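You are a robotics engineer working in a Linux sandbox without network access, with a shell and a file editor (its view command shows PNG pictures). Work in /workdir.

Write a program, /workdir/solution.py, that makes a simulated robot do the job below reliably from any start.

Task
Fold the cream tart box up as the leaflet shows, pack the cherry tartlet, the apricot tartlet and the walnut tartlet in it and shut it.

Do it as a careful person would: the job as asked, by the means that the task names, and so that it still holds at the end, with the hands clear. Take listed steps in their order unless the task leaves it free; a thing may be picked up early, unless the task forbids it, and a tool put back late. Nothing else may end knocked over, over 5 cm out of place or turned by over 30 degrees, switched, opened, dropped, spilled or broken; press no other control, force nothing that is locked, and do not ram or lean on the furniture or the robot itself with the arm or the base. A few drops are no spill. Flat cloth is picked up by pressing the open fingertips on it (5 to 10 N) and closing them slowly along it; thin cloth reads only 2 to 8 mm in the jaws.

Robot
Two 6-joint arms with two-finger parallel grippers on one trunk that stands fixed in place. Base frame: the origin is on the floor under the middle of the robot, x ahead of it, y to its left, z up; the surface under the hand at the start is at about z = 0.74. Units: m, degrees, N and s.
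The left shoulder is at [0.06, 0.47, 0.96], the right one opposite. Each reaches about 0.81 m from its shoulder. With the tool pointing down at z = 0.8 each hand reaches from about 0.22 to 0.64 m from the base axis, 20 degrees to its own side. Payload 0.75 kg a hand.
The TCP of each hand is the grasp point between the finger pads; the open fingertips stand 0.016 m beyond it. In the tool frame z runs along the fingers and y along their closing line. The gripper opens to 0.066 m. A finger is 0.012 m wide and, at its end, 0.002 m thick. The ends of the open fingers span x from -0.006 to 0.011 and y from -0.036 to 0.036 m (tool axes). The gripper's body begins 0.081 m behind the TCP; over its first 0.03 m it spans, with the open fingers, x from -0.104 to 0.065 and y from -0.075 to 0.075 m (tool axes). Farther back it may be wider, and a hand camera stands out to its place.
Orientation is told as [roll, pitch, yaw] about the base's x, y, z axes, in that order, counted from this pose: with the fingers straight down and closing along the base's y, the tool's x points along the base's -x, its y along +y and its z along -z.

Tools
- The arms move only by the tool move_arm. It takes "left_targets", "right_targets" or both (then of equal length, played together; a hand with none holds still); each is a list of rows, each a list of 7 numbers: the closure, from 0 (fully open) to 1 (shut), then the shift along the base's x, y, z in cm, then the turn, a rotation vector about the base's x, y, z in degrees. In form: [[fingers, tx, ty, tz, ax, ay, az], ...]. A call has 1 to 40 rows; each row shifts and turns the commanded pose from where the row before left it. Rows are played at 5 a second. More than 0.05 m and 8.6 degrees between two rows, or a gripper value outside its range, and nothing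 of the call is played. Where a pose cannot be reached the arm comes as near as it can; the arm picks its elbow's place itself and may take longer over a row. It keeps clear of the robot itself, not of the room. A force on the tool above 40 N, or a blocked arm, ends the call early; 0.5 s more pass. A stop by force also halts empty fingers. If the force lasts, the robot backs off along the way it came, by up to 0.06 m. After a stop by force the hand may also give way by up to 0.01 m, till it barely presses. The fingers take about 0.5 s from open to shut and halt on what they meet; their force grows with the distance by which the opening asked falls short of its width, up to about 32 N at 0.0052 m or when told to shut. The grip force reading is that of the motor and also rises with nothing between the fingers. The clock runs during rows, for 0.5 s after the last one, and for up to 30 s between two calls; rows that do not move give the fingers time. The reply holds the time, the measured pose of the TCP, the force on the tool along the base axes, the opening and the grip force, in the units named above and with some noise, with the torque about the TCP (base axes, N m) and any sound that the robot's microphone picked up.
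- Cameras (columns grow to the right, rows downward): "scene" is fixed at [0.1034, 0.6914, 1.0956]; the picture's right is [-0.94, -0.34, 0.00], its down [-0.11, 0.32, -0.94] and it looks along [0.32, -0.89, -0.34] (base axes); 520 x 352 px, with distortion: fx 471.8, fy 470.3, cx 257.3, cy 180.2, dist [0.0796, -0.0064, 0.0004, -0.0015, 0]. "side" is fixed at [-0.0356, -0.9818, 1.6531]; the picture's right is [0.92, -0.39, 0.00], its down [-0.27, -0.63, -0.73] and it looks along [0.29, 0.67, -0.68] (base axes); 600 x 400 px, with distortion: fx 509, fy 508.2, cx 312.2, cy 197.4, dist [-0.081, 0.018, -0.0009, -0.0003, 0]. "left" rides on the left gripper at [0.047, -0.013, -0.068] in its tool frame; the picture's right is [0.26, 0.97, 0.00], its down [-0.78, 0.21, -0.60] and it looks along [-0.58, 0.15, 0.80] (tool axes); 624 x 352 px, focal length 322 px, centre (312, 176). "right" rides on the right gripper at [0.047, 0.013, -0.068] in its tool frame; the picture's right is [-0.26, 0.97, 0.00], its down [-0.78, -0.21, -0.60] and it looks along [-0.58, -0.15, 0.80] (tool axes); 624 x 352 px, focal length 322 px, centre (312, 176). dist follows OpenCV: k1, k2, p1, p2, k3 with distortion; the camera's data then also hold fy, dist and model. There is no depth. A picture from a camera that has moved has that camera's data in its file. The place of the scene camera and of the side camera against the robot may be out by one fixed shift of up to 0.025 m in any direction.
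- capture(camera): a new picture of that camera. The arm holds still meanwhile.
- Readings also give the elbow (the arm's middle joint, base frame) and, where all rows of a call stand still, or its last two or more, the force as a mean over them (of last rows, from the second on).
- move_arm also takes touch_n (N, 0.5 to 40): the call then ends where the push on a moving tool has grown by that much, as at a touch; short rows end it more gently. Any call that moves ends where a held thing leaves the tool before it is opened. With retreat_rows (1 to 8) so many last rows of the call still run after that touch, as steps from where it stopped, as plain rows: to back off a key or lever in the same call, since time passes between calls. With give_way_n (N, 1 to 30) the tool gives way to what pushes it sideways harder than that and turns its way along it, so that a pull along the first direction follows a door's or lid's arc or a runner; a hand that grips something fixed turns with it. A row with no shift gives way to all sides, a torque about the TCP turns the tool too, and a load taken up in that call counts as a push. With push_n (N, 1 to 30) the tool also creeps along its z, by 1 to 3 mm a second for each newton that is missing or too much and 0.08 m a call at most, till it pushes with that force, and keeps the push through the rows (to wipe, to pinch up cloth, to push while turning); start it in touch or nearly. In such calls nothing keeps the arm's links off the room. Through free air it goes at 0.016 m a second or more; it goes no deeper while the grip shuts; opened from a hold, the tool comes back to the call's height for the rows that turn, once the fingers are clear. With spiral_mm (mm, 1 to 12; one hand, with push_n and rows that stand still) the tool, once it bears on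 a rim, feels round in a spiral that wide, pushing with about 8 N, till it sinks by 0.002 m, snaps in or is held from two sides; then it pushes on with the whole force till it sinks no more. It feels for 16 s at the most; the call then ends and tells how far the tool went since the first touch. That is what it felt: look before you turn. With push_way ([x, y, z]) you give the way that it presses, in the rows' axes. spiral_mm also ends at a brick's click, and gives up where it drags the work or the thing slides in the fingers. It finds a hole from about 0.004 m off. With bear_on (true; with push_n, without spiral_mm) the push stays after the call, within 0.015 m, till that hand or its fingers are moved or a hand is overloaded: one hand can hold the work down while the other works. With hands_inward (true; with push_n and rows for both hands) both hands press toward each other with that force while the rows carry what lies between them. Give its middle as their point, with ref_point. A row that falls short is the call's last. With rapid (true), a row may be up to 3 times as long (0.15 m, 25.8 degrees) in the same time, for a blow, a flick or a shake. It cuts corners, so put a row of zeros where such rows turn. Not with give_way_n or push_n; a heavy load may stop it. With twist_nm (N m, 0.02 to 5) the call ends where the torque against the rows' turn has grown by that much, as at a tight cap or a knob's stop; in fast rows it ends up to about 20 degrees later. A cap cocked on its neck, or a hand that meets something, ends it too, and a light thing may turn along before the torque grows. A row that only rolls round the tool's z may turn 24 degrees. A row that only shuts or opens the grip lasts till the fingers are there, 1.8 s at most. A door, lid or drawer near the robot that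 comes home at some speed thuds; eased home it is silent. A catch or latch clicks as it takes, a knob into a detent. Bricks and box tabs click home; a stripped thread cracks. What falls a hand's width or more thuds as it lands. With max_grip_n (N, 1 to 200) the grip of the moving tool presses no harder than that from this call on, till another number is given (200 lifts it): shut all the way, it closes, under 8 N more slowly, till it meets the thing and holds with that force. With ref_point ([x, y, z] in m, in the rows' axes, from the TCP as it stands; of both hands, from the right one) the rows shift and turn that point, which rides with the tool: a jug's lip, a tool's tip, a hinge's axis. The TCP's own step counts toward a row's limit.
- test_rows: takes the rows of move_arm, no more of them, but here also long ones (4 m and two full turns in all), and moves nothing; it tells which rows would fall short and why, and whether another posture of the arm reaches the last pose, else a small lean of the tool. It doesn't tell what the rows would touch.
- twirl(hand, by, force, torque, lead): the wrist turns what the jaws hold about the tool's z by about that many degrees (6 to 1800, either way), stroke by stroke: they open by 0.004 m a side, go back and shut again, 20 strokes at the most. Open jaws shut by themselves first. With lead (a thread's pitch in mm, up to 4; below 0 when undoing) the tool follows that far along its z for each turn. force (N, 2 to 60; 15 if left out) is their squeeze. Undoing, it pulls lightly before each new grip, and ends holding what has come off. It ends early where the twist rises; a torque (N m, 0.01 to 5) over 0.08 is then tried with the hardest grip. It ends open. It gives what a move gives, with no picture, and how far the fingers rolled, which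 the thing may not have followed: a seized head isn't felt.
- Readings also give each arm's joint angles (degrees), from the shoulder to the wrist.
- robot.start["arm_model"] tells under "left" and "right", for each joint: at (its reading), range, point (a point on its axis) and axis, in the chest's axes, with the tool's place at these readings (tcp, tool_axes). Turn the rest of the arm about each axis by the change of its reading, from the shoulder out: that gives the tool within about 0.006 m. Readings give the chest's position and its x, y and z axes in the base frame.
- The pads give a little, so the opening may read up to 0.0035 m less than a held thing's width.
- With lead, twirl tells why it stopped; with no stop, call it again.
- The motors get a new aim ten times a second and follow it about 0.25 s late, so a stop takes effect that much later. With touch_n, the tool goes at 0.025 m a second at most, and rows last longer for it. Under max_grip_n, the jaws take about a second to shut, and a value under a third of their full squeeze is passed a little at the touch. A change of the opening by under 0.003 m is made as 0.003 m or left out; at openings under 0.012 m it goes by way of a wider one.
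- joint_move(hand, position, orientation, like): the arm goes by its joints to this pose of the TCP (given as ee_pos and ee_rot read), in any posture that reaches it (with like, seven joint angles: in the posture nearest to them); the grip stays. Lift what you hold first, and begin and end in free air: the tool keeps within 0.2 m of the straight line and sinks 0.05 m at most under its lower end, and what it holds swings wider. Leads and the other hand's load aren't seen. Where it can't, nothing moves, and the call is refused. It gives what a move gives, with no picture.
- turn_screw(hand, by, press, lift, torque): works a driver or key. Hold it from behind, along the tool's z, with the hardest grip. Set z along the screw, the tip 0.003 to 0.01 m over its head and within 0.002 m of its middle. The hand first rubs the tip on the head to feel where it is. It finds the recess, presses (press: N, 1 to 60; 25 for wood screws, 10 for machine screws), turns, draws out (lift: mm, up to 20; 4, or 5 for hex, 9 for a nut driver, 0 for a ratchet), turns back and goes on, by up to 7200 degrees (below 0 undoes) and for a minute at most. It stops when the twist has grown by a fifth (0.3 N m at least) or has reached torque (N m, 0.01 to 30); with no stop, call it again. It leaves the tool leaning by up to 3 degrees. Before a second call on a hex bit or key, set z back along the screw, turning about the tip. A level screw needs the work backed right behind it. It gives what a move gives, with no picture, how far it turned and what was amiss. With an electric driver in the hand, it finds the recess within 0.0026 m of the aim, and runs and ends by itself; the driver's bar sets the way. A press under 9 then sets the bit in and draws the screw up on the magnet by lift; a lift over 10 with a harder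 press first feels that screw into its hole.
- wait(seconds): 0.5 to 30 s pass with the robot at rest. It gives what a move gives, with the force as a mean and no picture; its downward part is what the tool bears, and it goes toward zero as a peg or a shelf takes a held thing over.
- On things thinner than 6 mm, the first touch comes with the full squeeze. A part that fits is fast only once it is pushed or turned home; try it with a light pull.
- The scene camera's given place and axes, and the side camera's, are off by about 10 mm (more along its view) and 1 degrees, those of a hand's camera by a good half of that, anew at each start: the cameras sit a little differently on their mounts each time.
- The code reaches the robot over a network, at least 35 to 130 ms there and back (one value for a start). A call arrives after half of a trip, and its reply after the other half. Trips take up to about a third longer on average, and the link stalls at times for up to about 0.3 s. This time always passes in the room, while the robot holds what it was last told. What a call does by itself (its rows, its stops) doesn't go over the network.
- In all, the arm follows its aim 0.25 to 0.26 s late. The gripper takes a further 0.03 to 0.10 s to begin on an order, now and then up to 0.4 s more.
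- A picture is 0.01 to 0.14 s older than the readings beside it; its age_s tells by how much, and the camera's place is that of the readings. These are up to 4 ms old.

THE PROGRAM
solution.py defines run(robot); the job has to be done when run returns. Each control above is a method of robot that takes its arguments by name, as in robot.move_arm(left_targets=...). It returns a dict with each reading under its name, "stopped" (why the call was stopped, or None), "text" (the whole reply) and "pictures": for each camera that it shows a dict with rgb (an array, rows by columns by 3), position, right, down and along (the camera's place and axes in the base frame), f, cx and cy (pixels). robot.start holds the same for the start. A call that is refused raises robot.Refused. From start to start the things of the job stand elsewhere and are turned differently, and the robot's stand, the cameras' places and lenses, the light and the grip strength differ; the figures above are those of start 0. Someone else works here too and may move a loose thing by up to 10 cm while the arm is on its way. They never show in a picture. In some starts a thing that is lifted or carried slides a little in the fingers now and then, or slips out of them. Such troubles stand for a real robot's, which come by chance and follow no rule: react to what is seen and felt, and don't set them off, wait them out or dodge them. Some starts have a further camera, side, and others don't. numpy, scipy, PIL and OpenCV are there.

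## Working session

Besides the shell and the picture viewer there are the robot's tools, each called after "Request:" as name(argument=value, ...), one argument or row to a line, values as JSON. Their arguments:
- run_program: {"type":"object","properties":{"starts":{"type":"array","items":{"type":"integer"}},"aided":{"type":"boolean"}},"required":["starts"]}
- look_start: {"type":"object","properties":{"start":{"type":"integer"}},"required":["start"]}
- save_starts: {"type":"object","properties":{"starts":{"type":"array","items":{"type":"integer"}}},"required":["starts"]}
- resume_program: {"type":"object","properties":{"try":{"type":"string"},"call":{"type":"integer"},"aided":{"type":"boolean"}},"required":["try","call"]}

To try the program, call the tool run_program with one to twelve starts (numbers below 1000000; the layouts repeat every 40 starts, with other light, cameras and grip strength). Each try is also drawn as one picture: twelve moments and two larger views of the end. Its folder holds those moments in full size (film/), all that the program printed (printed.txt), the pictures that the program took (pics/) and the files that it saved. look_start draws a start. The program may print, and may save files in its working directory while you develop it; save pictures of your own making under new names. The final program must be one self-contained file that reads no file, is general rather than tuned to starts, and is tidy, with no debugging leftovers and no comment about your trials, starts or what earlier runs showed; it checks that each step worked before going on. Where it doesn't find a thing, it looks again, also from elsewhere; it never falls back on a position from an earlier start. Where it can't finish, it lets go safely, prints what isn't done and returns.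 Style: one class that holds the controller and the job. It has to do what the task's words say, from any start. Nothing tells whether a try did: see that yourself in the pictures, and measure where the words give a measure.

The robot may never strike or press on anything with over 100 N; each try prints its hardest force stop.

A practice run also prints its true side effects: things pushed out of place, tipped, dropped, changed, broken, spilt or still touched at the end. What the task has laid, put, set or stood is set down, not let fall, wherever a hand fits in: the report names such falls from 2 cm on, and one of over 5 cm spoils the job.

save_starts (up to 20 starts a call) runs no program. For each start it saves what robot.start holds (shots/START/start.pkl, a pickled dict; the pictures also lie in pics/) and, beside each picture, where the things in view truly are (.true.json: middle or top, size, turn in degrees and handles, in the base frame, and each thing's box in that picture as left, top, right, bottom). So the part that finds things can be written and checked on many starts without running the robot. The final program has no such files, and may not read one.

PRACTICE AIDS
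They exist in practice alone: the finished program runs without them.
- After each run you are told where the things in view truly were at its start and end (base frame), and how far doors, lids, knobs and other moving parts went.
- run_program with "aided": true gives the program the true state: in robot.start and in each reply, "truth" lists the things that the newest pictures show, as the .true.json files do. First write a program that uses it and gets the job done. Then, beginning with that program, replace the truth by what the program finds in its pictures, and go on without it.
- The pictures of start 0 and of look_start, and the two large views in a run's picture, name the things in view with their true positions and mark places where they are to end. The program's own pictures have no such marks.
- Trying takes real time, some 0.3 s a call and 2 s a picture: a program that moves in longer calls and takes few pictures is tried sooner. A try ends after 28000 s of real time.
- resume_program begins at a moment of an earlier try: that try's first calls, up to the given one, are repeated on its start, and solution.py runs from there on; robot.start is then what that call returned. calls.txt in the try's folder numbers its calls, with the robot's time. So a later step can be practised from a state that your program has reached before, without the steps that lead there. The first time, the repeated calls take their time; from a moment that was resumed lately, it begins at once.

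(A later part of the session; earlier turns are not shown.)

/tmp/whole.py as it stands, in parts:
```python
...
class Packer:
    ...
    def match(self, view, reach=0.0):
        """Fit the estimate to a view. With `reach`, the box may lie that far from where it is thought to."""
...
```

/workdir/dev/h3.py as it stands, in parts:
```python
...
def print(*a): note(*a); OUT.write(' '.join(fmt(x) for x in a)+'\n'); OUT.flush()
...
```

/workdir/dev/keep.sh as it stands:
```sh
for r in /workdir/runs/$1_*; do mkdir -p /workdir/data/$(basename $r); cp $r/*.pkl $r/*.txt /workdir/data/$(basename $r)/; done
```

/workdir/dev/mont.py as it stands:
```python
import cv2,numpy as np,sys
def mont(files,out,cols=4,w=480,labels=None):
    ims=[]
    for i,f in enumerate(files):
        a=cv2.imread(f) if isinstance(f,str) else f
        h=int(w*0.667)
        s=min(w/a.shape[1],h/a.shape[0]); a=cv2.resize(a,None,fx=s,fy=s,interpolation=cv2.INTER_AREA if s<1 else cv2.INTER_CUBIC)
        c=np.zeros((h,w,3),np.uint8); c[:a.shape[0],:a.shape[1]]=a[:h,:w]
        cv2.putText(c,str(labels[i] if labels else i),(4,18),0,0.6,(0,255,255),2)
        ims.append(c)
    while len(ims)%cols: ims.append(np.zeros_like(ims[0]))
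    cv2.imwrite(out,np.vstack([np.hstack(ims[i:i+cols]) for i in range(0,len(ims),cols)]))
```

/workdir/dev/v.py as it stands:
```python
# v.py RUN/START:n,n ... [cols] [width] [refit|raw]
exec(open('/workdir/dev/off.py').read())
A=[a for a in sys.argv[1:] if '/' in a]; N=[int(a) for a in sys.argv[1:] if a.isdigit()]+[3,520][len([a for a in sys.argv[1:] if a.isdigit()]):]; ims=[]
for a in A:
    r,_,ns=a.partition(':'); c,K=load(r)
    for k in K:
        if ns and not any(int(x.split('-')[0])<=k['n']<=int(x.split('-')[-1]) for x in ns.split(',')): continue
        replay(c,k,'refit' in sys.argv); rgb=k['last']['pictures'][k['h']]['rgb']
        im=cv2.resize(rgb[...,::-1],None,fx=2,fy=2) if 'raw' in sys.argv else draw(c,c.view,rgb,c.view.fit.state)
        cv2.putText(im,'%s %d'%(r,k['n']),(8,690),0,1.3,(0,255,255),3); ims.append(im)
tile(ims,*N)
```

```bash
cd /workdir && cat dev/h3.py dev/b3.py dev/l.sh dev/s.sh; sh dev/l.sh 079 2 140 215
```

```text
import pickle,traceback,copy
OUT=open('out.txt','w'); FULL=open('full.txt','w')
def fmt(x): return '['+' '.join('%g'%(round(v,3)+0) for v in x.ravel())+']' if isinstance(x,np.ndarray) else str(x)
def note(*a): FULL.write(' '.join(fmt(x) for x in a)+'\n'); FULL.flush()
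def print(*a): note(*a); OUT.write(' '.join(fmt(x) for x in a)+'\n'); OUT.flush()
NAMES={n:n.replace('far','left').replace('near','right').replace('wing','lid wing').replace('flap','lid flap') for n in PANELS if n!='base'}
SHORT={n:''.join(w[0] for w in n.split()) for n in NAMES}; SHORT.update({'front wall':'FW','wall top':'WT','inner wall':'IW','back wall':'BW','lid':'LID','flap':'FL'})
class Dev(Packer):
    def __init__(s,robot,state=None):
        s.n=0; s.T={}; s.shown={}; s.stage=0
        if state: s.__dict__.update(pickle.loads(state)); s.robot=robot
        else: Packer.__init__(s,robot)
        s.looks=[]; s.take(robot.start)
    def take(s,L):
        for t in L.get('truth',[]): s.T[t['name'].replace('cream tart box ','') if t['name']!='lid' else 'otherlid']=dict(t,n=s.n)
    def call(s,name,**kw):
        L=Packer.call(s,name,**kw); s.n+=1; s.take(L)
        if name=='capture': s.pic={k:dict(v,rgb=np.array(v['rgb'])) for k,v in L['pictures'].items()}
        if L.get('stopped') or L.get('heard') or 'out of reach' in L['text']: print('  !',s.n,(L.get('stopped') or '')[:90],L.get('heard') or '',[l[:200] for l in L['text'].split('\n') if 'out of reach' in l] or '')
        return L
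    def mark(s):
        d={k:v for k,v in s.__dict__.items() if k not in('robot','looks','view','pic')}; d['last']={k:v for k,v in s.last.items() if k not in('pictures','truth')}
        pickle.dump(d,open(f'state{s.n}.pkl','wb'))
    def truth(s):
        T=s.T; x=np.zeros(17)
        if 'cream tart box' not in T: return s.state[:17].copy()
        b=T['cream tart box']; y0=b['yaw']%360-180
        if 'front wall' in T and 'back wall' in T:
            d=np.array(T['front wall']['pivot'])-T['back wall']['pivot']; y=np.degrees(np.arctan2(-d[0],d[1]))
            if abs(y-y0)<0.8: y0=(y+y0)/2
        x[:3]=*b['centre'][:2],np.radians(y0)
        for n,t in NAMES.items():
            if t in T: x[PANELS[n].index]=np.radians(T[t]['now'])
        return x
    def brief(s):
        t=s.truth(); e=s.state[:17]-t
        return fmt((t[:3]*[1e3,1e3,57.3]).round())+' err'+fmt((e[:3]*[1e3,1e3,57.3]).round())+' '+' '.join('%s=%.0f'%(SHORT[n],57.3*t[PANELS[n].index])+('(%+.0f)'%(57.3*e[PANELS[n].index]) if abs(e[PANELS[n].index])>0.05 else '') for n in NAMES if abs(e[PANELS[n].index])>0.05 or abs(t[PANELS[n].index]-getattr(s,'t0',0*t)[PANELS[n].index])>0.04)
    def move(s,ways,**kw):
        try: Packer.move(s,ways,**kw)
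        finally:
            st=[f.name for f in traceback.extract_stack() if f.name not in('go','move')]
            for h in ways: s.rep(h,st[-1])
    def rep(s,h,tag=''):
        L=s.last; o,B=s.box_point(),s.box_axes(); p,R=s.true_pose(h); w=s.arms[h].aim or pose(p,R); t=s.truth()
        A={SHORT[n]:57.3*t[PANELS[n].index] for n in NAMES}; ch={k:v for k,v in A.items() if abs(v-s.shown.get(k,0))>1.5}; s.shown.update(ch)
        note(s.n,tag[:9],h[0],(1000*B.T@(p-o)).round(0),'e',(1000*B.T@(p-w.tip)).round(0),'F',(B.T@L[h+'_contact_force']).round(0),'g',round(1000*s.gap(h),1),'|',np.r_[1e3*(B.T[:2,:2]@(t[:2]-o[:2])),57.3*(t[2]-s.state[2])].round(0),s.T.get('cream tart box',{}).get('tilt') or '',' '.join('%s=%.0f'%kv for kv in ch.items()))
    def look(s,h,reach=0.0):
        pre=dict(state=s.state.copy(),doubt=s.doubt.copy()); ok=Packer.look(s,h,reach); f=s.view.fit; t=s.truth(); e=f.state[:17]-t
        s.looks.append(dict(pre,n=s.n,h=h,reach=reach,ok=ok,post=f.state.copy(),truth=t,stage=s.stage,T={k:v for k,v in s.T.items() if 'tartlet' in k or 'tray' in k},last={**{k:v for k,v in s.last.items() if k!='truth'},'pictures':s.pic}))
        (note if ok else print)(s.n,'LOOK',h[0],'' if ok else 'BAD','%d/%d'%(f.found.sum(),f.sought.sum()),(e[:3]*[1e3,1e3,57.3]).round(1),' '.join('%s%+.0f~%.0f'%(SHORT[n],57.3*e[PANELS[n].index],s.spread(n)) for n in NAMES if abs(e[PANELS[n].index])>0.035))
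        return ok
    def save(s):
        pickle.dump(dict(looks=s.looks,arms=s.arms,mounts=s.mounts,clearance=s.clearance,tint=s.card_tint,state=s.state),open('looks.pkl','wb')); s.mark()
    def job(s,upto=99):
        if s.clearance is None: s.get_bearings()
        for k,st in enumerate(s.steps()):
            if k<s.stage: continue
            s.stage=k; s.mark(); print('S%d'%k,'@%d'%s.n,'t%.0f'%s.last['clock'],s.brief()); s.t0=s.truth()
            if k>=upto: return
            s.persist(*st)
        print('END @%d'%s.n,'t%.0f'%s.last['clock'],s.brief())
def guard(f):
    def run(robot):
        c=Dev(robot,STATE)
        try: f(c)
        except RuntimeError as e: print('GAVE UP',c.n,e,c.brief())
        except Exception: print(traceback.format_exc()[-700:])
        c.save()
    return run
import sys,base64,glob,zlib
# b3.py 'python statements using c' [RUN:CALL]
s=''.join(open(f).read() for f in sorted(glob.glob('/workdir/src/[a-g]*.py')))+open('/workdir/dev/h3.py').read()
st='None'
if len(sys.argv)>2:
    r,n=sys.argv[2].split(':'); r=r.replace('/','_start') if '/' in r else r+'_*'; f=(glob.glob(f'/workdir/runs/{r}/state{n}.pkl')+glob.glob(f'/workdir/data/{r}/state{n}.pkl'))[0]
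    st="__import__('zlib').decompress(__import__('base64').b64decode(%r))"%base64.b64encode(zlib.compress(open(f,'rb').read())).decode()
body=open(sys.argv[1]).read() if sys.argv[1].endswith('.py') else '@guard\ndef run(c):\n    global TRIES\n    '+sys.argv[1]+'\n'
open('/workdir/solution.py','w').write(s+f'STATE={st}\n'+body)
compile(open('/workdir/solution.py').read(),'s','exec')
# l.sh RUN START FROM TO
awk -v a=$3 -v b=$4 '{n=$1; if($1=="!") n=$2; if(n+0>0) c=n+0; if(c>=a && c<=b) print}' /workdir/runs/$1_start$2/full.txt | grep -v ' travel ' | cut -c1-170
# s.sh RUN: troubles of each start of a run
sh /workdir/dev/keep.sh $1
for r in /workdir/runs/$1_*; do echo "== $(basename $r) $(grep -o '^S[0-9]* @[0-9]*' $r/out.txt | sed 's/S[0-9]* @//' | tr '\n' ' ')"; grep -v '^S[0-9]* @' $r/out.txt | grep -v 'click, click' | sed 's/stopped in row//; s/the held thing left the tool.*/LEFT/; s/While trying to/>/' | cut -c1-${2:-130}; done
140 start_fro l [20 153 44] e [0 -1 1] F [-4 4 2] g 50.2 | [5 3 -1] 9 
141 start_fro r [103 25 22] e [0 -1 -3] F [0 0 13] g 2.0 | [2 -2 1] 2 FW=13 WT=6 IW=5 fs=82
142 start_fro l [19 106 98] e [-1 1 1] F [-4 6 1] g 50.5 | [2 -2 1]  FW=61 fs=80
144 start_fro l [19 200 61] e [-1 0 0] F [4 -4 -3] g 50.2 | [2 -2 1]  FW=32 WT=1 IW=1
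145 let_go r [112 25 66] e [2 -1 1] F [0 0 -2] g 30.0 | [2 -2 1]  
148 LOOK l  221/242 [-0.4 -5.7 -0.6] 
S5 @148 t366 [323 -143 -3] err[0 -6 -1] FW=32
151 LOOK r  57/58 [-0.3 -5 -0.6] 
152 take_far_ r [94 30 25] e [0 0 0] F [1 0 1] g 34.0 | [0 5 1]  
153 grip_card r [92 30 24] e [-1 0 -1] F [7 6 0] g 2.0 | [-9 4 1]  
154 carry_box r [87 70 26] e [0 1 1] F [-6 -6 1] g 2.0 | [-12 38 4] 1 
155 let_go r [101 30 66] e [3 1 1] F [0 -1 -3] g 30.0 | [-9 5 0]  
157 LOOK r  193/203 [-0.2 -3.7 -0.1] 
159 LOOK l  87/106 [-0.7 -2.7 -0.1] 
160 crease_wa l [46 147 56] e [1 -1 2] F [-3 4 2] g 43.9 | [1 3 0]  
162 crease_wa r [-3 120 29] e [2 0 1] F [-2 -2 3] g 0.0 | [1 3 0]  
163 crease_wa r [-4 125 1] e [1 0 -3] F [1 4 17] g 0.0 | [0 3 0]  FW=0 WT=21 IW=13
163 crease_wa l [44 156 32] e [-1 3 -1] F [0 1 -5] g 44.6 | [0 3 0]  
164 crease_wa l [45 120 46] e [0 1 -1] F [-3 8 4] g 44.6 | [0 2 0]  WT=90 IW=11
166 crease_wa l [44 167 68] e [-1 0 -1] F [3 -4 -4] g 43.9 | [0 2 -1]  WT=53 IW=1
167 lift_off r [-6 125 77] e [-1 0 3] F [0 -1 -3] g 0.0 | [-2 0 0]  FW=9
169 LOOK r  147/148 [0.5 -2.8 -0.3] FW+2~2
S6 @169 t421 [310 -112 0] err[1 -3 0] FW=9 WT=53
171 LOOK r  41/43 [-1.4 -2.5 -0.3] 
172 hold_down r [-1 -32 82] e [-1 0 -2] F [1 1 2] g 0.0 | [1 2 0]  
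173 come_down r [0 -31 14] e [0 1 0] F [-2 -2 2] g 0.0 | [1 2 0]  
174 hold_down r [-1 -32 2] e [-1 0 -2] F [-7 -6 29] g 0.0 | [1 2 0]  
176 LOOK l  72/86 [-0.9 -2.6 -0.3] 
177 roll_fron l [-3 117 78] e [-3 -23 38] F [-9 4 28] g 61.4 | [1 3 0]  FW=-0 WT=84 IW=8
178 roll_fron l [-4 88 68] e [-4 -42 45] F [-4 -8 26] g 59.4 | [1 4 0]  WT=116 IW=10
179 roll_fron l [-4 74 53] e [-4 -35 30] F [-1 -11 14] g 61.1 | [2 5 0]  WT=138 ffe=88
180 roll_fron l [5 71 67] e [5 -7 -3] F [-2 6 5] g 66.0 | [2 5 0]  FW=23 WT=132 IW=6 ffe=107 nfe=107
181 roll_fron l [4 67 17] e [4 -12 0] F [0 1 4] g 33.0 | [2 5 0]  FW=0 WT=156 IW=13 fs=78 ffe=103 ns=77 nfe=103
183 roll_fron l [2 82 10] e [2 -4 -7] F [-2 3 2] g 0.0 | [2 5 0]  FW=5 WT=135 IW=8 ffe=88 nfe=88
184 lock_wall l [5 86 12] e [5 -2 -7] F [-4 9 2] g 0.0 | [2 5 0]  FW=9 WT=94 IW=6
185 lock_wall l [4 85 4] e [4 -5 -6] F [-3 6 2] g 9.9 | [2 5 0]  
186 lock_wall l [5 86 3] e [5 -2 -6] F [-4 10 1] g 0.0 | [2 5 0]  
187 lock_wall l [4 85 67] e [4 -3 -4] F [-1 0 -3] g 30.0 | [2 7 0]  
188 lift_off r [2 -27 104] e [2 3 0] F [0 0 -4] g 0.0 | [2 7 0]  
191 LOOK l  232/278 [0.7 -5.3 -0.3] FW+50~1 WT-12~2 IW+94~2 fs+3~1
193 LOOK r  36/41 [-1 -4.2 -0.4] FW+51~1 WT-13~2 IW+94~2 fs+2~1
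194 hold_down r [1 -32 85] e [1 0 1] F [1 -1 2] g 0.0 | [1 4 0]  
195 come_down r [1 -30 15] e [1 2 1] F [-2 -2 3] g 0.0 | [1 4 0]  
196 settle r [0 -32 14] e [0 0 0] F [3 2 -3] g 0.0 | [1 4 0]  
197 hold_down r [-1 -33 3] e [-1 -1 -1] F [-7 -5 27] g 0.0 | [1 4 0]  
199 LOOK l BAD 18/91 [-1.6 -2.5 -0.2] FW+51~1 WT-12~2 IW+94~2 fs+2~1
While trying to roll the inner wall over: the box is not as it was.
200 withdraw l [3 114 161] e [1 -1 0] F [-1 -1 -3] g 66.0 | [1 4 0]  
201 withdraw r [-3 -58 55] e [-2 0 -1] F [4 2 -4] g 15.8 | [1 3 0]  
205 LOOK r  154/220 [-0.9 -2.3 0] FW+51~1 WT-12~2 IW+93~2
208 LOOK r  36/40 [-1.1 -3.4 -0.1] FW+51~1 WT-12~2 IW+93~2
209 hold_down r [-1 -32 84] e [-1 0 0] F [1 0 2] g 0.0 | [1 3 0]  
210 come_down r [2 -31 15] e [2 1 1] F [-2 -2 3] g 0.0 | [1 3 0]  
211 settle r [0 -33 13] e [0 -1 -1] F [1 1 2] g 0.0 | [1 3 0]  
212 hold_down r [1 -32 3] e [1 0 -1] F [-3 -1 22] g 0.0 | [1 3 0]  
214 LOOK l  50/84 [-1.8 -1 0] FW+50~1 WT-12~2 IW+93~2
215 roll_fron l [-1 96 49] e [-1 -1 0] F [1 -1 3] g 66.0 | [2 1 0]  WT=97
```

```bash
cd /workdir && grep -n -A52 'def roll_front_wall' old/s073/g_job.py | sed -n 1,48p; sh dev/l.sh 079 24 168 190; sh dev/l.sh 079 15 170 194
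```

```text
206:    def roll_front_wall(self):
207-        """Stand the front wall up and roll the inner wall over the ears, while the other hand holds the base.
208-
209-        Where the flat wall keeps the box too far off for the last of the roll, this only sets the wall half up."""
210-        def scooping(slope, push=3):
211-            return self.at_front(polar(41, slope) + polar(1.5, slope - 90), -43 - 0.15 * slope, 66, 1,
212-                                 force=polar(push, slope + 95), rows=4)
213-
214-        def rolling(wall, roll, lean, force, width=None, gap=None):
215-            tip = polar(50, wall) + polar(6.9, wall + min(roll - 5, 88)) + polar(35.1, wall + roll - 3.6)
216-            outward = polar(1, wall - 90)
217-            width = width or (1.5 - tip @ outward) / (polar(1, lean) @ outward)
218-            return self.at_front(tip, lean, width, -1, gap, force, 4)
219-
220-        def around():
221-            slope = self.angle('front wall')
222-            if slope < 42:
223-                return self.at_front((72, 16), -43, 66, 1)
224-            return self.at_front(polar(50, slope) + (10, -8), -22, 66, 1)
225-
226-        place = self.front_station(3)
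227-        halfway = self.cramped and self.angle('front wall') < 42
228-        self.bring_box(self.front_station() if halfway else place)
229-        self.hold_down(RIGHT, 0, -32, 30, 22)
230-        self.go(LEFT, self.aim(LEFT, around, 0.06 * Z), free=True)
231-        start = self.angle('front wall')
232-        if start < 42:
233-            self.go(LEFT, self.at_front((62, -1), -43, 66, 1, force=(0, -2)), hold=1)
234-            self.go(LEFT, self.at_front((41, -1), -44, 66, 1, force=(-1, -1)), hold=1)
235-        for name, degrees, spread in (('front wall', 55, 15), ('wall top', 54, 2.8), ('inner wall', 35, 18)):
236-            self.expect(name, degrees, spread)
237-        self.go(LEFT, *[scooping(slope) for slope in (15, 35, 55, 72, 86) if slope > min(start, 80)], max_grip_n=200)
238-        self.go(LEFT, *[rolling(*values) for values in (
239-            (87, 58, -55, (-3, 0)), (87, 75, -50, (-2, -1)), (88, 95, -45, (-1, -4)), (88, 110, -43, (-1, -6)),
240-            (88, 125, -38, (-1, -5)), (88, 144, -28, (-1, -2)))])
241-        self.pause(8)
242-        if halfway:
243-            self.go(LEFT, rolling(85, 120, -38, (0, 0)), scooping(70, 0), scooping(50, 0), around())
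244-            self.lift_off(LEFT, 0.07)
245-        else:
246-            self.go(LEFT, rolling(88, 160, -15, (-1, -2)), rolling(89, 178, -3, (0, -2), 10, 0), hold=4)
247-            self.lock_wall()
248-        self.lift_off(RIGHT, 0.1)
249-        self.park(RIGHT)
250-        for name in ('far side', 'near side', 'far front ear', 'near front ear'):
251-            self.expect(name, 87, 2.8)
252-        self.survey(LEFT, 'front wall', v=40)
253-
169 roll_fron l [2 78 16] e [2 0 -1] F [-2 5 4] g 33.6 | [-2 -2 -1]  FW=88 WT=97 IW=44 fs=90 ns=90
  ! 171 stopped in row 4 (left hand): the held thing left the tool; the commanded pose is now the   
173 roll_fron l [2 82 18] e [2 -4 1] F [-1 3 2] g 19.7 | [-2 -2 0]  IW=64
174 lock_wall l [2 82 18] e [2 -4 -3] F [-1 4 -5] g 19.7 | [-2 -2 0]  WT=95
175 lock_wall l [1 87 21] e [1 1 -6] F [5 -6 -7] g 8.2 | [-2 -2 0]  FW=90 WT=71 IW=109 fs=88 ns=88
176 lock_wall l [1 88 20] e [1 0 1] F [-1 0 6] g 8.2 | [-2 -2 0]  
177 lock_wall l [0 84 9] e [0 -2 -1] F [-2 2 3] g 19.1 | [-2 -2 0]  
  ! 178 stopped in row 2 (right hand): the force on the tool passed its limit at 40 N (the reading  
179 lock_wall l [1 86 9] e [0 0 0] F [2 -5 -1] g 8.4 | [-2 -3 -1]  
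While trying to roll the inner wall over: stopped in row 2 (right hand): the force on the tool passed its limit at 40 N (the readings are from after the stop); the comman
180 withdraw l [-1 88 66] e [-2 1 -3] F [-1 1 -3] g 24.4 | [-2 -3 -1]  WT=77 IW=102
181 withdraw r [-1 -58 52] e [-2 -4 -5] F [3 2 -3] g 16.0 | [-3 -7 -1]  
185 LOOK r BAD 99/201 [3.5 4 0.7] WT-24~3 IW-66~18 fs-7~0 ffe-2~0 ns-8~0 nfe-3~1
187 LOOK r  199/293 [3.1 4 0.7] WT-23~3 IW-67~18 fs-7~0 ffe-2~0 nfe-3~0
189 LOOK r  225/275 [2.1 2.7 0.8] WT-35~5 IW-62~5 ffe-2~0 nfe-3~0
171 roll_fron l [-1 98 49] e [-1 -2 2] F [-4 6 1] g 65.9 | [8 -4 0]  FW=52 WT=61 IW=13 fs=80 ffe=86 ns=80 nfe=87
172 lift_off l [1 98 121] e [1 -2 4] F [0 0 -3] g 65.9 | [8 -4 0]  
173 lift_off r [-1 -30 104] e [-1 1 0] F [0 0 -3] g 0.0 | [6 -3 0]  
176 LOOK l  206/236 [-6.4 1.3 -0.4] WT-7~3 IW+15~5 fs+4~1 ns+4~2
179 LOOK r  48/57 [-4.1 3.2 -0.4] WT-7~3 IW+21~3 fs+4~1 ffe-4~1 ns+4~2
180 take_far_ r [92 30 24] e [-1 0 -2] F [0 0 2] g 34.0 | [4 -3 0]  
181 grip_card r [95 32 29] e [2 2 4] F [3 1 -2] g 2.1 | [1 -1 0] 2 fs=79
182 carry_box r [99 81 26] e [-2 0 1] F [-6 -7 0] g 2.1 | [5 48 0] 1 
183 let_go r [105 33 63] e [1 0 -1] F [0 1 -3] g 30.0 | [1 -2 0]  
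185 LOOK r  203/223 [-5.4 2.5 0] FW-11~1 WT-6~3 IW+20~3 fs+4~1 ffe-3~1
187 LOOK r  60/60 [-5.8 2.8 0] FW-11~1 WT-11~3 IW+20~3 fs+3~1 ffe-3~1
188 hold_down r [-1 -32 84] e [-1 0 0] F [1 0 2] g 0.0 | [6 -3 0]  
189 come_down r [1 -31 13] e [1 1 -1] F [-3 -1 3] g 0.0 | [6 -3 0]  
190 hold_down r [0 -32 2] e [0 0 -2] F [-4 -4 25] g 0.0 | [6 -3 0]  
192 LOOK l BAD 28/85 [-7.6 0.7 0.1] FW-7~1 WT-10~3 IW+16~3 fs+4~1 ffe-3~1
While trying to roll the inner wall over: the box is not as it was.
193 withdraw l [2 173 144] e [1 -1 -1] F [3 -4 -3] g 65.9 | [7 -3 0]  
194 withdraw r [-1 -57 55] e [-1 -1 -1] F [3 2 -3] g 16.0 | [6 -4 0]  
```

```bash
cd /workdir && sh dev/l.sh 079 24 155 169; for s in 20 30 31 15; do echo; grep -A22 '^S6' runs/079_start$s/full.txt | grep -B1 -A2 -m1 'roll_fron' | cut -c1-150; done
```

```text
156 LOOK r  64/65 [2.5 2.1 0.5] FW+2~1 WT-2~2
157 hold_down r [0 -31 84] e [0 1 0] F [1 1 2] g 0.0 | [-2 -2 -1]  
158 come_down r [3 -31 14] e [3 1 0] F [-3 -3 2] g 0.0 | [-2 -2 -1]  
159 settle r [1 -32 14] e [1 0 0] F [3 1 -4] g 0.0 | [-2 -2 -1]  
160 hold_down r [-1 -32 3] e [-1 0 -1] F [-7 -6 30] g 0.0 | [-2 -2 -1]  
162 LOOK l  82/98 [2.9 2 0.6] FW+2~1 WT-2~2
163 roll_fron l [1 139 39] e [1 0 -1] F [-2 4 2] g 65.9 | [-3 -2 -1]  
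164 roll_fron l [0 131 22] e [0 2 -1] F [-4 7 7] g 65.9 | [-3 -2 -1]  
165 roll_fron l [-1 109 23] e [-1 0 -1] F [-2 4 3] g 65.9 | [-3 -2 -1]  
166 roll_fron l [-3 78 67] e [-3 1 -2] F [-3 8 2] g 65.9 | [-2 -2 -1]  FW=84 ffe=91 nfe=91
  ! 167 stopped in row 22 (left hand): the held thing left the tool; the commanded pose is now the  
169 roll_fron l [2 78 16] e [2 0 -1] F [-2 5 4] g 33.6 | [-2 -2 -1]  FW=88 WT=97 IW=44 fs=90 ns=90

185 LOOK l  82/94 [-6.7 -4.6 -0.1] FW+2~0
186 roll_fron l [1 140 39] e [1 1 -1] F [-3 4 4] g 66.0 | [7 4 0]  
187 roll_fron l [2 131 23] e [2 2 0] F [-4 10 11] g 66.0 | [7 4 0]  
188 roll_fron l [4 110 22] e [4 1 -1] F [-1 7 6] g 66.0 | [7 4 0]  

174 LOOK l  75/95 [-5.3 -1.6 -0.3] 
175 roll_fron l [1 140 40] e [1 0 0] F [-3 3 2] g 65.6 | [5 2 0]  
176 roll_fron l [1 131 24] e [1 2 1] F [-7 13 13] g 65.6 | [5 2 0]  
177 roll_fron l [8 112 23] e [8 3 0] F [-3 11 8] g 65.6 | [5 2 0]  

168 LOOK l  79/99 [-2.8 -0.5 -0.1] FW+3~1 WT-3~2
169 roll_fron l [1 141 41] e [1 1 1] F [-2 2 2] g 65.5 | [3 0 0]  
170 roll_fron l [0 132 23] e [0 3 0] F [-5 9 9] g 65.5 | [3 0 0]  
171 roll_fron l [1 109 23] e [1 0 0] F [-3 6 3] g 65.7 | [3 0 0]  

164 LOOK l  75/94 [-7.1 2.6 -0.2] FW+3~1 WT-3~2
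165 roll_fron l [1 138 42] e [1 -2 2] F [-3 3 3] g 65.5 | [7 -3 0]  
166 roll_fron l [2 130 23] e [2 1 0] F [-3 4 4] g 65.5 | [7 -3 0]  
167 roll_fron l [0 107 24] e [0 -2 0] F [-2 2 4] g 65.7 | [7 -3 0]  FW=13
```

```bash
cd /workdir && ls runs/079_start24 | head -30; sed -n 176,180p runs/079_start24/calls.txt | cut -c1-600; python3 - <<'E'
import re,glob,numpy as np,collections
D=collections.defaultdict(list)
for f in glob.glob('runs/079_*/full.txt')+glob.glob('data/074_*/full.txt'):
    for l in open(f):
        m=re.match(r'(\d+) (\S+) ([lr]) \[(.*?)\] e \[(.*?)\] F \[(.*?)\]',l)
        if m: D[m[2]].append((np.linalg.norm(np.array(m[5].split(),float)),np.linalg.norm(np.array(m[6].split(),float)),f.split('/')[1],m[1]))
for k,v in D.items():
    e=np.array([x[0] for x in v]); F=np.array([x[1] for x in v])
    print(k,len(v),'e',np.percentile(e,[50,95]).round(),[(round(x[0]),x[2][:3]+'/'+x[2][9:],x[3]) for x in sorted(v)[-2:]],'F',np.percentile(F,[50,95,100]).round())
E
```

```text
calls.txt
film
film.png
full.txt
looks.pkl
out.txt
pics
printed.txt
solution.py
state123.pkl
state142.pkl
state154.pkl
state17.pkl
state215.pkl
state237.pkl
state247.pkl
state259.pkl
state271.pkl
state285.pkl
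state300.pkl
state317.pkl
state342.pkl
state49.pkl
state75.pkl
state99.pkl
176 485.9 s move_arm
177 488.1 s move_arm
178 489.0 s move_arm
179 490.1 s move_arm
180 492.4 s move_arm
travel 709 e [2. 5.] [(8, '079/30', '104'), (9, '079/24', '100')] F [ 3.  8. 10.]
come_down 152 e [2. 5.] [(7, '074/11', '267'), (10, '079/20', '282')] F [ 3.  7. 10.]
settle 109 e [1. 4.] [(4, '074/2', '73'), (5, '074/14', '113')] F [ 5. 11. 13.]
drag_blan 16 e [3. 6.] [(6, '074/14', '52'), (6, '074/4', '63')] F [14. 24. 24.]
lift_off 96 e [2. 4.] [(5, '079/15', '172'), (5, '079/20', '22')] F [3. 4. 5.]
pinch_up 158 e [2. 6.] [(16, '074/2', '60'), (19, '074/4', '33')] F [10. 29. 32.]
bend_side 36 e [3. 5.] [(5, '079/15', '46'), (6, '079/31', '49')] F [5. 7. 7.]
carry_box 45 e [1. 4.] [(5, '074/11', '83'), (5, '079/31', '50')] F [ 8. 10. 11.]
let_go 105 e [2. 4.] [(4, '079/20', '154'), (5, '079/31', '240')] F [3. 4. 4.]
hold_down 86 e [2. 3.] [(3, '079/15', '106'), (4, '079/30', '248')] F [11. 28. 33.]
roll_in 180 e [2. 4.] [(5, '074/4', '278'), (5, '079/20', '244')] F [ 5.  8. 12.]
grip_card 87 e [1. 4.] [(5, '079/31', '88'), (5, '079/15', '181')] F [ 4. 10. 12.]
take_far_ 19 e [1. 3.] [(2, '079/2', '133'), (3, '079/20', '151')] F [2. 3. 3.]
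start_fro 54 e [2. 4.] [(4, '079/31', '143'), (4, '079/31', '138')] F [ 6. 16. 16.]
crease_wa 54 e [2. 3.] [(4, '074/14', '169'), (5, '074/4', '181')] F [ 6. 24. 29.]
roll_fron 78 e [ 3. 13.] [(46, '079/2', '179'), (62, '079/2', '178')] F [ 7. 18. 30.]
lock_wall 74 e [ 4. 10.] [(12, '074/11', '187'), (12, '079/15', '226')] F [ 8. 18. 20.]
press_tab 15 e [2. 3.] [(3, '074/11', '202'), (4, '079/20', '214')] F [21. 29. 29.]
take_fron 8 e [1. 2.] [(2, '079/30', '236'), (2, '074/14', '245')] F [2. 4. 4.]
raise_lid 56 e [2. 4.] [(5, '074/14', '251'), (5, '079/31', '207')] F [ 5. 10. 10.]
pack_tart 120 e [2. 4.] [(5, '079/30', '328'), (6, '079/30', '313')] F [ 3. 10. 12.]
shut_lid 180 e [2. 8.] [(11, '079/30', '403'), (13, '079/30', '378')] F [ 6. 10. 12.]
withdraw 13 e [2. 5.] [(5, '074/4', '38'), (7, '079/24', '181')] F [3. 6. 6.]
```

```bash
cd /workdir && python3 dev/v.py 079/15:176,179,185,187,192,198 3 520; sh dev/l.sh 079 15 194 232; cat dev/off.py dev/refit.py
```

```text
194 withdraw r [-1 -57 55] e [-1 -1 -1] F [3 2 -3] g 16.0 | [6 -4 0]  
198 LOOK r  189/211 [-5.9 3.7 -0.4] FW-6~1 WT-5~3 IW+13~3 fs+3~0 ffe-3~1
201 LOOK r  51/55 [-5.8 3.5 -0.3] FW-6~1 WT-5~3 IW+13~3 fs+3~0 ffe-3~1
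202 hold_down r [0 -32 83] e [0 0 -1] F [0 0 2] g 0.0 | [6 -4 0]  
203 come_down r [3 -30 14] e [3 2 0] F [-3 -2 2] g 0.0 | [6 -4 0]  
204 settle r [-1 -33 14] e [-1 -1 0] F [2 3 -4] g 0.0 | [6 -4 0]  
205 hold_down r [0 -33 3] e [0 -1 -1] F [-2 0 19] g 0.0 | [6 -4 0]  
207 LOOK l  53/63 [-6.2 0.7 -0.5] FW-3~1 WT-5~3 IW+10~3 fs+3~0 ffe-3~1
208 roll_fron l [0 106 43] e [0 2 -1] F [0 0 2] g 65.9 | [6 -1 0]  
209 roll_fron l [-2 75 71] e [-2 -2 1] F [-2 7 4] g 65.9 | [6 -1 0]  FW=91 WT=53 ffe=103 nfe=103
  ! 210 stopped in row 15 (left hand): the held thing left the tool; the commanded pose is now the  
  ! 212 stopped in row 4 (left hand): the held thing left the tool; the commanded pose is now the   
  ! 214 stopped in row 7 (left hand): the held thing left the tool; the commanded pose is now the   
216 roll_fron l [4 81 16] e [4 3 -1] F [-2 4 4] g 33.0 | [7 -2 0]  FW=89 WT=97 IW=45 fs=90 ffe=90 ns=90 nfe=90
218 roll_fron l [4 85 17] e [4 -2 1] F [-1 3 2] g 20.2 | [7 -2 0]  IW=64
219 lock_wall l [3 86 19] e [3 -1 -3] F [-1 4 -3] g 20.2 | [6 -2 1]  WT=96
220 lock_wall l [2 86 19] e [2 0 -7] F [5 -8 -10] g 20.2 | [6 -1 1]  
221 lock_wall l [0 86 20] e [0 0 -11] F [6 -9 -13] g 19.9 | [5 -1 2]  IW=66
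222 lock_wall l [0 87 20] e [0 -1 0] F [3 -7 8] g 19.7 | [4 0 2]  
223 lock_wall l [2 82 11] e [2 2 1] F [-5 8 6] g 29.2 | [4 0 2]  IW=58
224 lock_wall l [3 85 11] e [3 -3 2] F [-2 4 2] g 23.1 | [4 0 2]  IW=65
225 lock_wall l [-2 90 13] e [-2 4 -8] F [6 -8 -8] g 15.3 | [2 1 3]  WT=75 IW=96
226 lock_wall l [-1 93 16] e [-1 7 -10] F [2 0 -12] g 8.6 | [2 1 3] 1 WT=71 IW=109 fs=88 ns=88
227 lock_wall l [0 93 13] e [0 5 -6] F [1 -4 7] g 8.6 | [3 0 3]  
228 lock_wall l [1 88 7] e [1 3 -2] F [-5 7 3] g 19.9 | [3 0 3]  WT=79 IW=100
  ! 229  click, click 
229 lock_wall l [2 91 6] e [2 3 -3] F [-3 8 2] g 8.4 | [4 -1 2]  WT=81
230 lock_wall l [-2 90 69] e [-2 2 -2] F [0 -1 -2] g 30.4 | [4 -4 2]  IW=98
231 lift_off r [-1 -34 102] e [-2 -1 -2] F [0 0 -3] g 0.0 | [3 -5 2]  
import pickle,types,numpy as np,glob,json,time,sys
src=''.join(open(f).read() for f in sorted(glob.glob('/workdir/src/*.py')))
open('/tmp/whole.py','w').write(src); exec(compile(src,'/tmp/whole.py','exec'))
np.set_printoptions(suppress=True,linewidth=200,precision=3)
def packer(n=8):
    st=pickle.load(open(f'/workdir/shots/{n}/start.pkl','rb'))
    return Packer(types.SimpleNamespace(start=st,capture=lambda camera:st))
def draw(c,view,rgb,state,k=2):
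    im=cv2.resize((255*(rgb[...,::-1]/255.)**0.8).astype(np.uint8),None,fx=k,fy=k,interpolation=cv2.INTER_CUBIC)
    m=cv2.resize(np.isnan(view.cream).astype(np.uint8),None,fx=k,fy=k,interpolation=cv2.INTER_NEAREST)>0; im[m]=im[m]*0.7+(50,0,0)
    e=c.outline(view,state,np.ones(15,bool))
    if e.count:
        o,f=c.find_steps(view.cream,e,np.maximum(0.0015*e.scale,2))
        for p,n,ok in zip(e.pixel,e.normal,f>0.12):
            a=(p+0.5)*k-0.5; cv2.line(im,tuple(int(v) for v in a*16),tuple(int(v) for v in (a+2*k*n)*16),(0,200,0) if ok else (0,0,255),1,cv2.LINE_AA,4)
    return im
sys.path.insert(0,'/workdir/dev')
from mont import mont
SH=['fw','wt','iw','bw','lid','fl','fs','ffe','fbe','fwg','ns','nfe','nbe','nwg']
def rundir(r): return (glob.glob(f'/workdir/runs/{r.replace("/","_start")}')+glob.glob(f'/workdir/data/{r.replace("/","_start")}'))[0]
def load(r):
    D=pickle.load(open(rundir(r)+'/looks.pkl','rb')); c=Packer.__new__(Packer)
    c.arms,c.mounts,c.clearance,c.card_tint,c.heard,c.state=D['arms'],D['mounts'],D['clearance'],D['tint'],'',D['state']
    return c,D['looks']
def replay(c,k,fit=True):
    c.last=k['last']; c.robot=types.SimpleNamespace(capture=lambda camera:k['last']); c.state,c.doubt=k['state'].copy(),k['doubt'].copy()
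    if fit: return c.look(k['h'],k['reach'])
    c.view=c.photograph(k['h']); c.view.fit=types.SimpleNamespace(state=k['post']); c.state=k['post'].copy()
def tile(ims,cols,w):
    ims=[cv2.resize(a,(w,w*a.shape[0]//a.shape[1]),interpolation=cv2.INTER_AREA) for a in ims]
    while len(ims)%cols: ims.append(0*ims[0])
    cv2.imwrite('/workdir/v/a.png',np.vstack([np.hstack(ims[i:i+cols]) for i in range(0,len(ims),cols)]))
# refit.py RUN/START[:a-b] ... : refit each look from its logged prior, print those that are off
exec(open('/workdir/dev/off.py').read())
for a in sys.argv[1:]:
    r,_,ns=a.partition(':'); c,K=load(r); t0=time.time()
    for k in K:
        if ns and not any(int(x.split('-')[0])<=k['n']<=int(x.split('-')[-1]) for x in ns.split(',')): continue
        ok=replay(c,k); f=c.view.fit; e=(f.state[:17]-k['truth'])*np.r_[1e3,1e3,[57.3]*15]; sd=57.3*np.sqrt(np.diag(f.doubt))
        if ns or not ok or f.share<0.85 or np.abs(e[3:]).max()>4: print(r,k['n'],k['h'][0],ok,'%d/%d'%(f.found.sum(),f.sought.sum()),e[:3].round(),' '.join('%s%+.0f~%.0f'%(n,v,s) for n,v,s in zip(SH,e[3:],sd[3:]) if abs(v)>2.5))
    print(r,'%.0f s'%(time.time()-t0))
```

View /workdir/v/a.png

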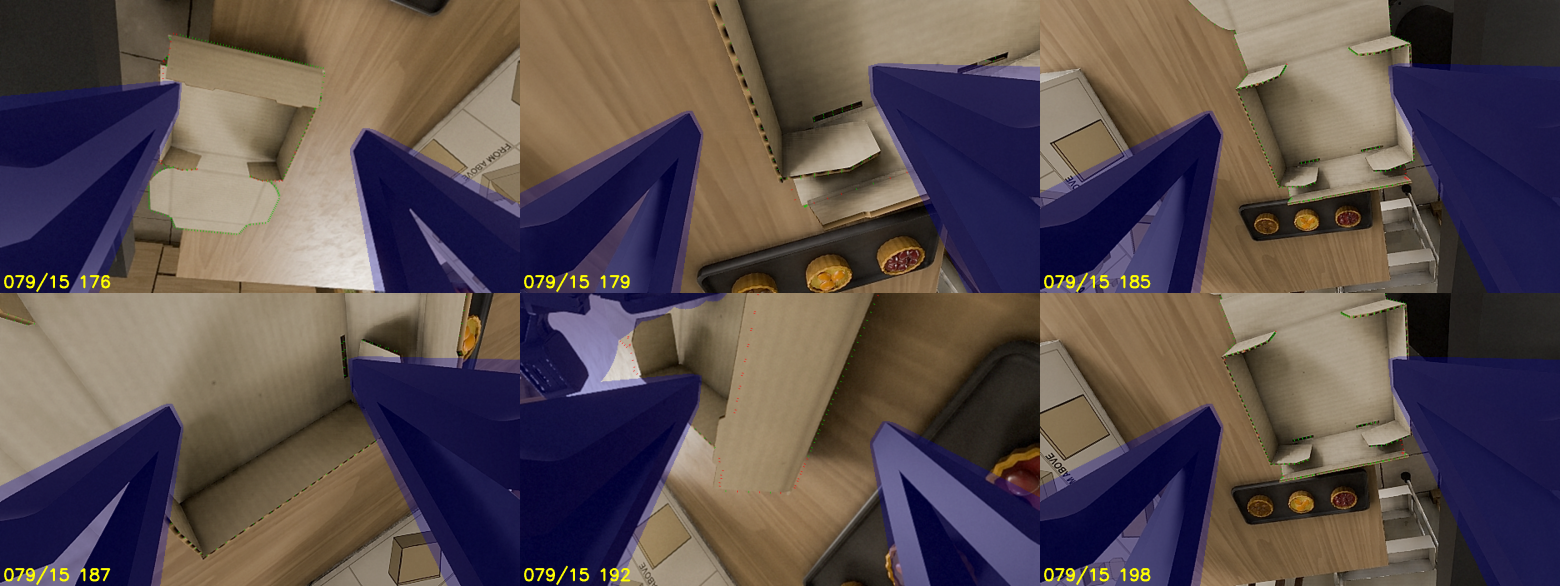

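```bash
cd /workdir && for r in data/074_start{11,14,4} data/079_start{15,20,24,30,31} data/073_start3; do echo $r; grep -A60 '^S6' $r/full.txt | grep -B1 -m1 'lift_off l' | head -1 | grep roll_ | cut -d'|' -f2; sed -n '/^S15/,$p' $r/full.txt | grep 'LOOK\|^S15\|END\|GAVE' | cut -c1-150; done; sh dev/l.sh 079 30 336 362
```

```text
data/074_start11
S15 @305 t823 [342 -63 2] err[3 -1 0] WT=83(-3) IW=96(+3)
330 LOOK l  147/160 [1.5 -2.5 0.2] WT-3~2 IW+3~2 LID-8~1 FL-18~2 ffe-3~3 fbe-4~0 fw+2~1 nfe-3~3 nbe-4~0 nw+2~1
END @330 t898 [341 -55 2] err[2 -3 0] WT=83(-3) IW=96(+3) BW=89 LID=93(-8) FL=87(-18) fbe=91(-4) nbe=91(-4) nw=88
data/074_start14
 [4 -1 0]  FW=49 WT=57 IW=21 fs=80 ffe=86 ns=80 nfe=87
S15 @348 t898 [312 -116 8] err[0 -1 0] FW=90(-4) WT=84(-4) IW=95(+4) ffe=90(-4) nfe=90(-4)
373 LOOK l  114/167 [1.9 -23.1 0.2] FW-4~2 WT-4~2 IW+4~2 LID-5~3 FL-21~4 ffe-4~1 fbe-3~0 fw+2~1 ns+7~1 nfe-3~1 nbe-4~0 nw+2~1
END @373 t974 [312 -113 8] err[2 -23 0] FW=90(-4) WT=84(-4) IW=95(+4) BW=88 LID=94(-5) FL=86(-21) ffe=90(-4) fbe=90 ns=90(+7) nfe=90(-3) nbe=90(-4) nw
data/074_start4
 [2 0 0]  FW=50 WT=57 IW=22 fs=80 ffe=87 ns=80 nfe=87
S15 @357 t910 [322 -127 9] err[0 -1 0] FW=90(-3)
382 LOOK l  110/122 [-2.4 -2.6 0] FW-3~1 WT-2~2 IW+2~2 LID-5~2 ffe-3~3 fbe-6~1 fw+2~1 ns-3~0 nfe-2~3 nbe-3~0 nw+2~1
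END @382 t989 [321 -123 9] err[-2 -3 0] FW=90(-3) BW=88 LID=94(-5) FL=86 fbe=91(-6) ns=90(-3) nbe=91(-3)
data/079_start15
 [8 -4 0]  FW=52 WT=61 IW=13 fs=80 ffe=86 ns=80 nfe=87
S15 @339 t872 [347 -67 1] err[1 -1 -1] FW=90(-3)
364 LOOK l  131/141 [-2.7 -0.2 0.6] FW-3~1 LID-4~1 ffe-3~3 fw+2~1 ns+3~1 nfe-3~3 nbe-4~0 nw+2~1
END @364 t948 [347 -64 0] err[-3 0 1] FW=90(-3) BW=88 LID=94(-4) FL=86 fbe=90 nbe=90(-4) nw=88
data/079_start20
S15 @323 t804 [345 -79 0] err[-7 -7 1] WT=83(-3)
348 LOOK l  189/199 [-9.7 -5.7 -0.3] FW-6~2 WT-3~2 IW+3~2 LID-6~1 FL-17~2 ffe-3~3 fbe-3~0 fw+2~1 nfe-3~3 nbe-5~0 nw+2~1
END @348 t880 [344 -70 1] err[-10 -6 0] FW=90(-6) WT=83(-3) BW=89 LID=93(-6) FL=87(-17) fbe=91(-3) nbe=91(-5) nw=88
data/079_start24
S15 @317 t863 [337 -69 1] err[9 0 0] 
342 LOOK l  149/159 [5.6 0.5 0.4] FW-3~1 WT-2~2 LID-5~1 FL-21~2 ffe-3~3 fbe-3~0 fw+2~1 nfe-3~3 nbe-5~0 nw+2~1
END @342 t935 [337 -68 0] err[6 0 0] BW=89 LID=93(-5) FL=87(-21) fbe=92(-3) nbe=92(-5) nw=88
data/079_start30
 [5 3 0]  FW=50 WT=59 IW=24 fs=81 ffe=85 ns=80 nfe=86
S15 @335 t849 [343 -81 2] err[-4 0 0] 
360 LOOK l  132/149 [-4.5 -0.9 0.3] LID-7~1 ffe-3~3 fbe-3~0 fw+2~1 nfe-3~3 nbe-3~0 nw+2~1
385 LOOK l  131/150 [-6.1 -2.1 0.3] LID-8~1 FL-21~2 ffe-3~3 fbe-2~0 fw+2~1 nfe-3~3 nbe-3~0 nw+2~1
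410 LOOK l  130/153 [-4.5 -1.1 0.3] LID-7~1 ffe-3~3 fbe-2~0 fw+2~1 nfe-3~3 nbe-3~0 nw+2~1
GAVE UP 410 could not shut the lid [340 -71 1] err[-5 -1 0] BW=88 LID=95(-7) FL=85 fbe=89 nbe=89 nw=88
data/079_start31
S15 @299 t788 [342 -59 0] err[-1 -2 0] WT=84(-3) IW=95(+4)
324 LOOK l  124/141 [-2 -3.1 -0.5] WT-3~2 IW+4~2 LID-5~1 ffe-2~3 fbe-3~0 fw+2~1 nfe-3~3 nbe-2~1 nw+2~1
END @324 t861 [342 -54 0] err[-2 -3 -1] WT=84(-3) IW=95(+4) BW=88 LID=94(-5) FL=86 fbe=90 nbe=90 nw=88
data/073_start3
S15 @380 t919 [341 -59 0] err[5 -7 0] WT=84(-4) IW=95(+4)
405 LOOK l  170/182 [3.1 -6 -0.3] FW-3~2 WT-4~2 IW+4~2 LID-4~1 FL-17~2 ffe-3~3 fbe-3~0 fw+2~1 ns+5~1 nfe-3~1 nbe-3~1 nw+2~1
END @405 t992 [340 -57 0] err[3 -6 0] FW=90(-3) WT=84(-4) IW=95(+4) BW=88 LID=94(-4) FL=86(-17) fbe=90(-3) ns=90(+5) nbe=90 nw=88
337 shut_lid l [2 102 44] e [2 -2 1] F [-2 3 2] g 0.0 | [4 0 0]  
338 shut_lid l [2 94 43] e [2 -1 -1] F [-3 4 2] g 0.0 | [4 0 0]  
340 shut_lid r [0 -266 82] e [0 0 -1] F [1 -1 2] g 49.6 | [4 0 0]  
341 shut_lid r [1 30 110] e [1 0 0] F [-3 -5 2] g 49.6 | [5 1 1]  LID=65
342 shut_lid l [0 76 124] e [0 0 1] F [-3 5 0] g 42.0 | [5 1 0]  
343 shut_lid l [-1 74 109] e [-1 0 1] F [0 -2 3] g 42.0 | [5 1 0]  
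344 shut_lid r [3 -103 29] e [3 0 -1] F [-3 -2 1] g 65.6 | [5 1 0]  BW=91 fbe=90 nbe=90
345 shut_lid r [3 -98 30] e [3 -2 0] F [-2 -4 2] g 65.6 | [5 2 0]  
346 shut_lid l [0 71 94] e [0 2 -2] F [3 -4 0] g 42.4 | [5 2 0]  LID=70 FL=79
347 shut_lid l [1 63 86] e [1 0 -2] F [-4 8 2] g 42.0 | [5 2 0]  LID=72 FL=94
348 shut_lid l [1 60 81] e [1 1 -2] F [-2 8 1] g 42.0 | [5 2 0]  LID=74 FL=101
349 shut_lid l [2 62 72] e [2 1 -1] F [-3 10 2] g 42.4 | [5 2 0]  BW=88 LID=79 FL=96
350 shut_lid l [2 62 65] e [2 0 0] F [-3 10 3] g 42.0 | [5 2 0]  BW=87 LID=84 FL=91
351 shut_lid l [1 65 68] e [1 -1 0] F [-2 5 2] g 42.0 | [3 5 0]  
352 shut_lid l [-2 78 59] e [-2 0 -2] F [3 -9 -1] g 66.0 | [2 6 -1]  LID=88
353 shut_lid l [-3 83 48] e [-3 4 -6] F [-1 0 3] g 66.0 | [2 6 -1]  BW=90 LID=91 FL=89 fbe=92 nbe=92
354 shut_lid l [-2 83 43] e [-2 4 -7] F [-2 2 7] g 66.0 | [2 6 -1]  LID=93 FL=88
356 lift_off l [0 79 150] e [0 0 1] F [0 0 -3] g 66.0 | [2 6 -1]  BW=88 LID=94 FL=86 fbe=90 nbe=90 nw=88
357 shut_lid r [-1 -133 62] e [-1 -1 1] F [3 2 -4] g 65.6 | [2 6 -1]  
360 LOOK l  132/149 [-4.5 -0.9 0.3] LID-7~1 ffe-3~3 fbe-3~0 fw+2~1 nfe-3~3 nbe-3~0 nw+2~1
362 shut_lid l [2 103 44] e [2 -1 0] F [-2 3 3] g 0.0 | [4 1 0]  
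```

```bash
cd /workdir && python3 dev/v.py 079/30:360 074/14:373 079/24:342 079/31:324 2 780 2>&1 | tail -3; cat dev/v.py; ls runs/079_start30/film
```

```text
# v.py RUN/START:n,n ... [cols] [width] [refit|raw]
exec(open('/workdir/dev/off.py').read())
A=[a for a in sys.argv[1:] if '/' in a]; N=[int(a) for a in sys.argv[1:] if a.isdigit()]+[3,520][len([a for a in sys.argv[1:] if a.isdigit()]):]; ims=[]
for a in A:
    r,_,ns=a.partition(':'); c,K=load(r)
    for k in K:
        if ns and not any(int(x.split('-')[0])<=k['n']<=int(x.split('-')[-1]) for x in ns.split(',')): continue
        replay(c,k,'refit' in sys.argv); rgb=k['last']['pictures'][k['h']]['rgb']
        im=cv2.resize(rgb[...,::-1],None,fx=2,fy=2) if 'raw' in sys.argv else draw(c,c.view,rgb,c.view.fit.state)
        cv2.putText(im,'%s %d'%(r,k['n']),(8,690),0,1.3,(0,255,255),3); ims.append(im)
tile(ims,*N)
00_0s.png
01_41s.png
02_80s.png
03_111s.png
04_163s.png
05_231s.png
06_333s.png
07_473s.png
08_662s.png
09_788s.png
10_928s.png
11_1058s.png
```

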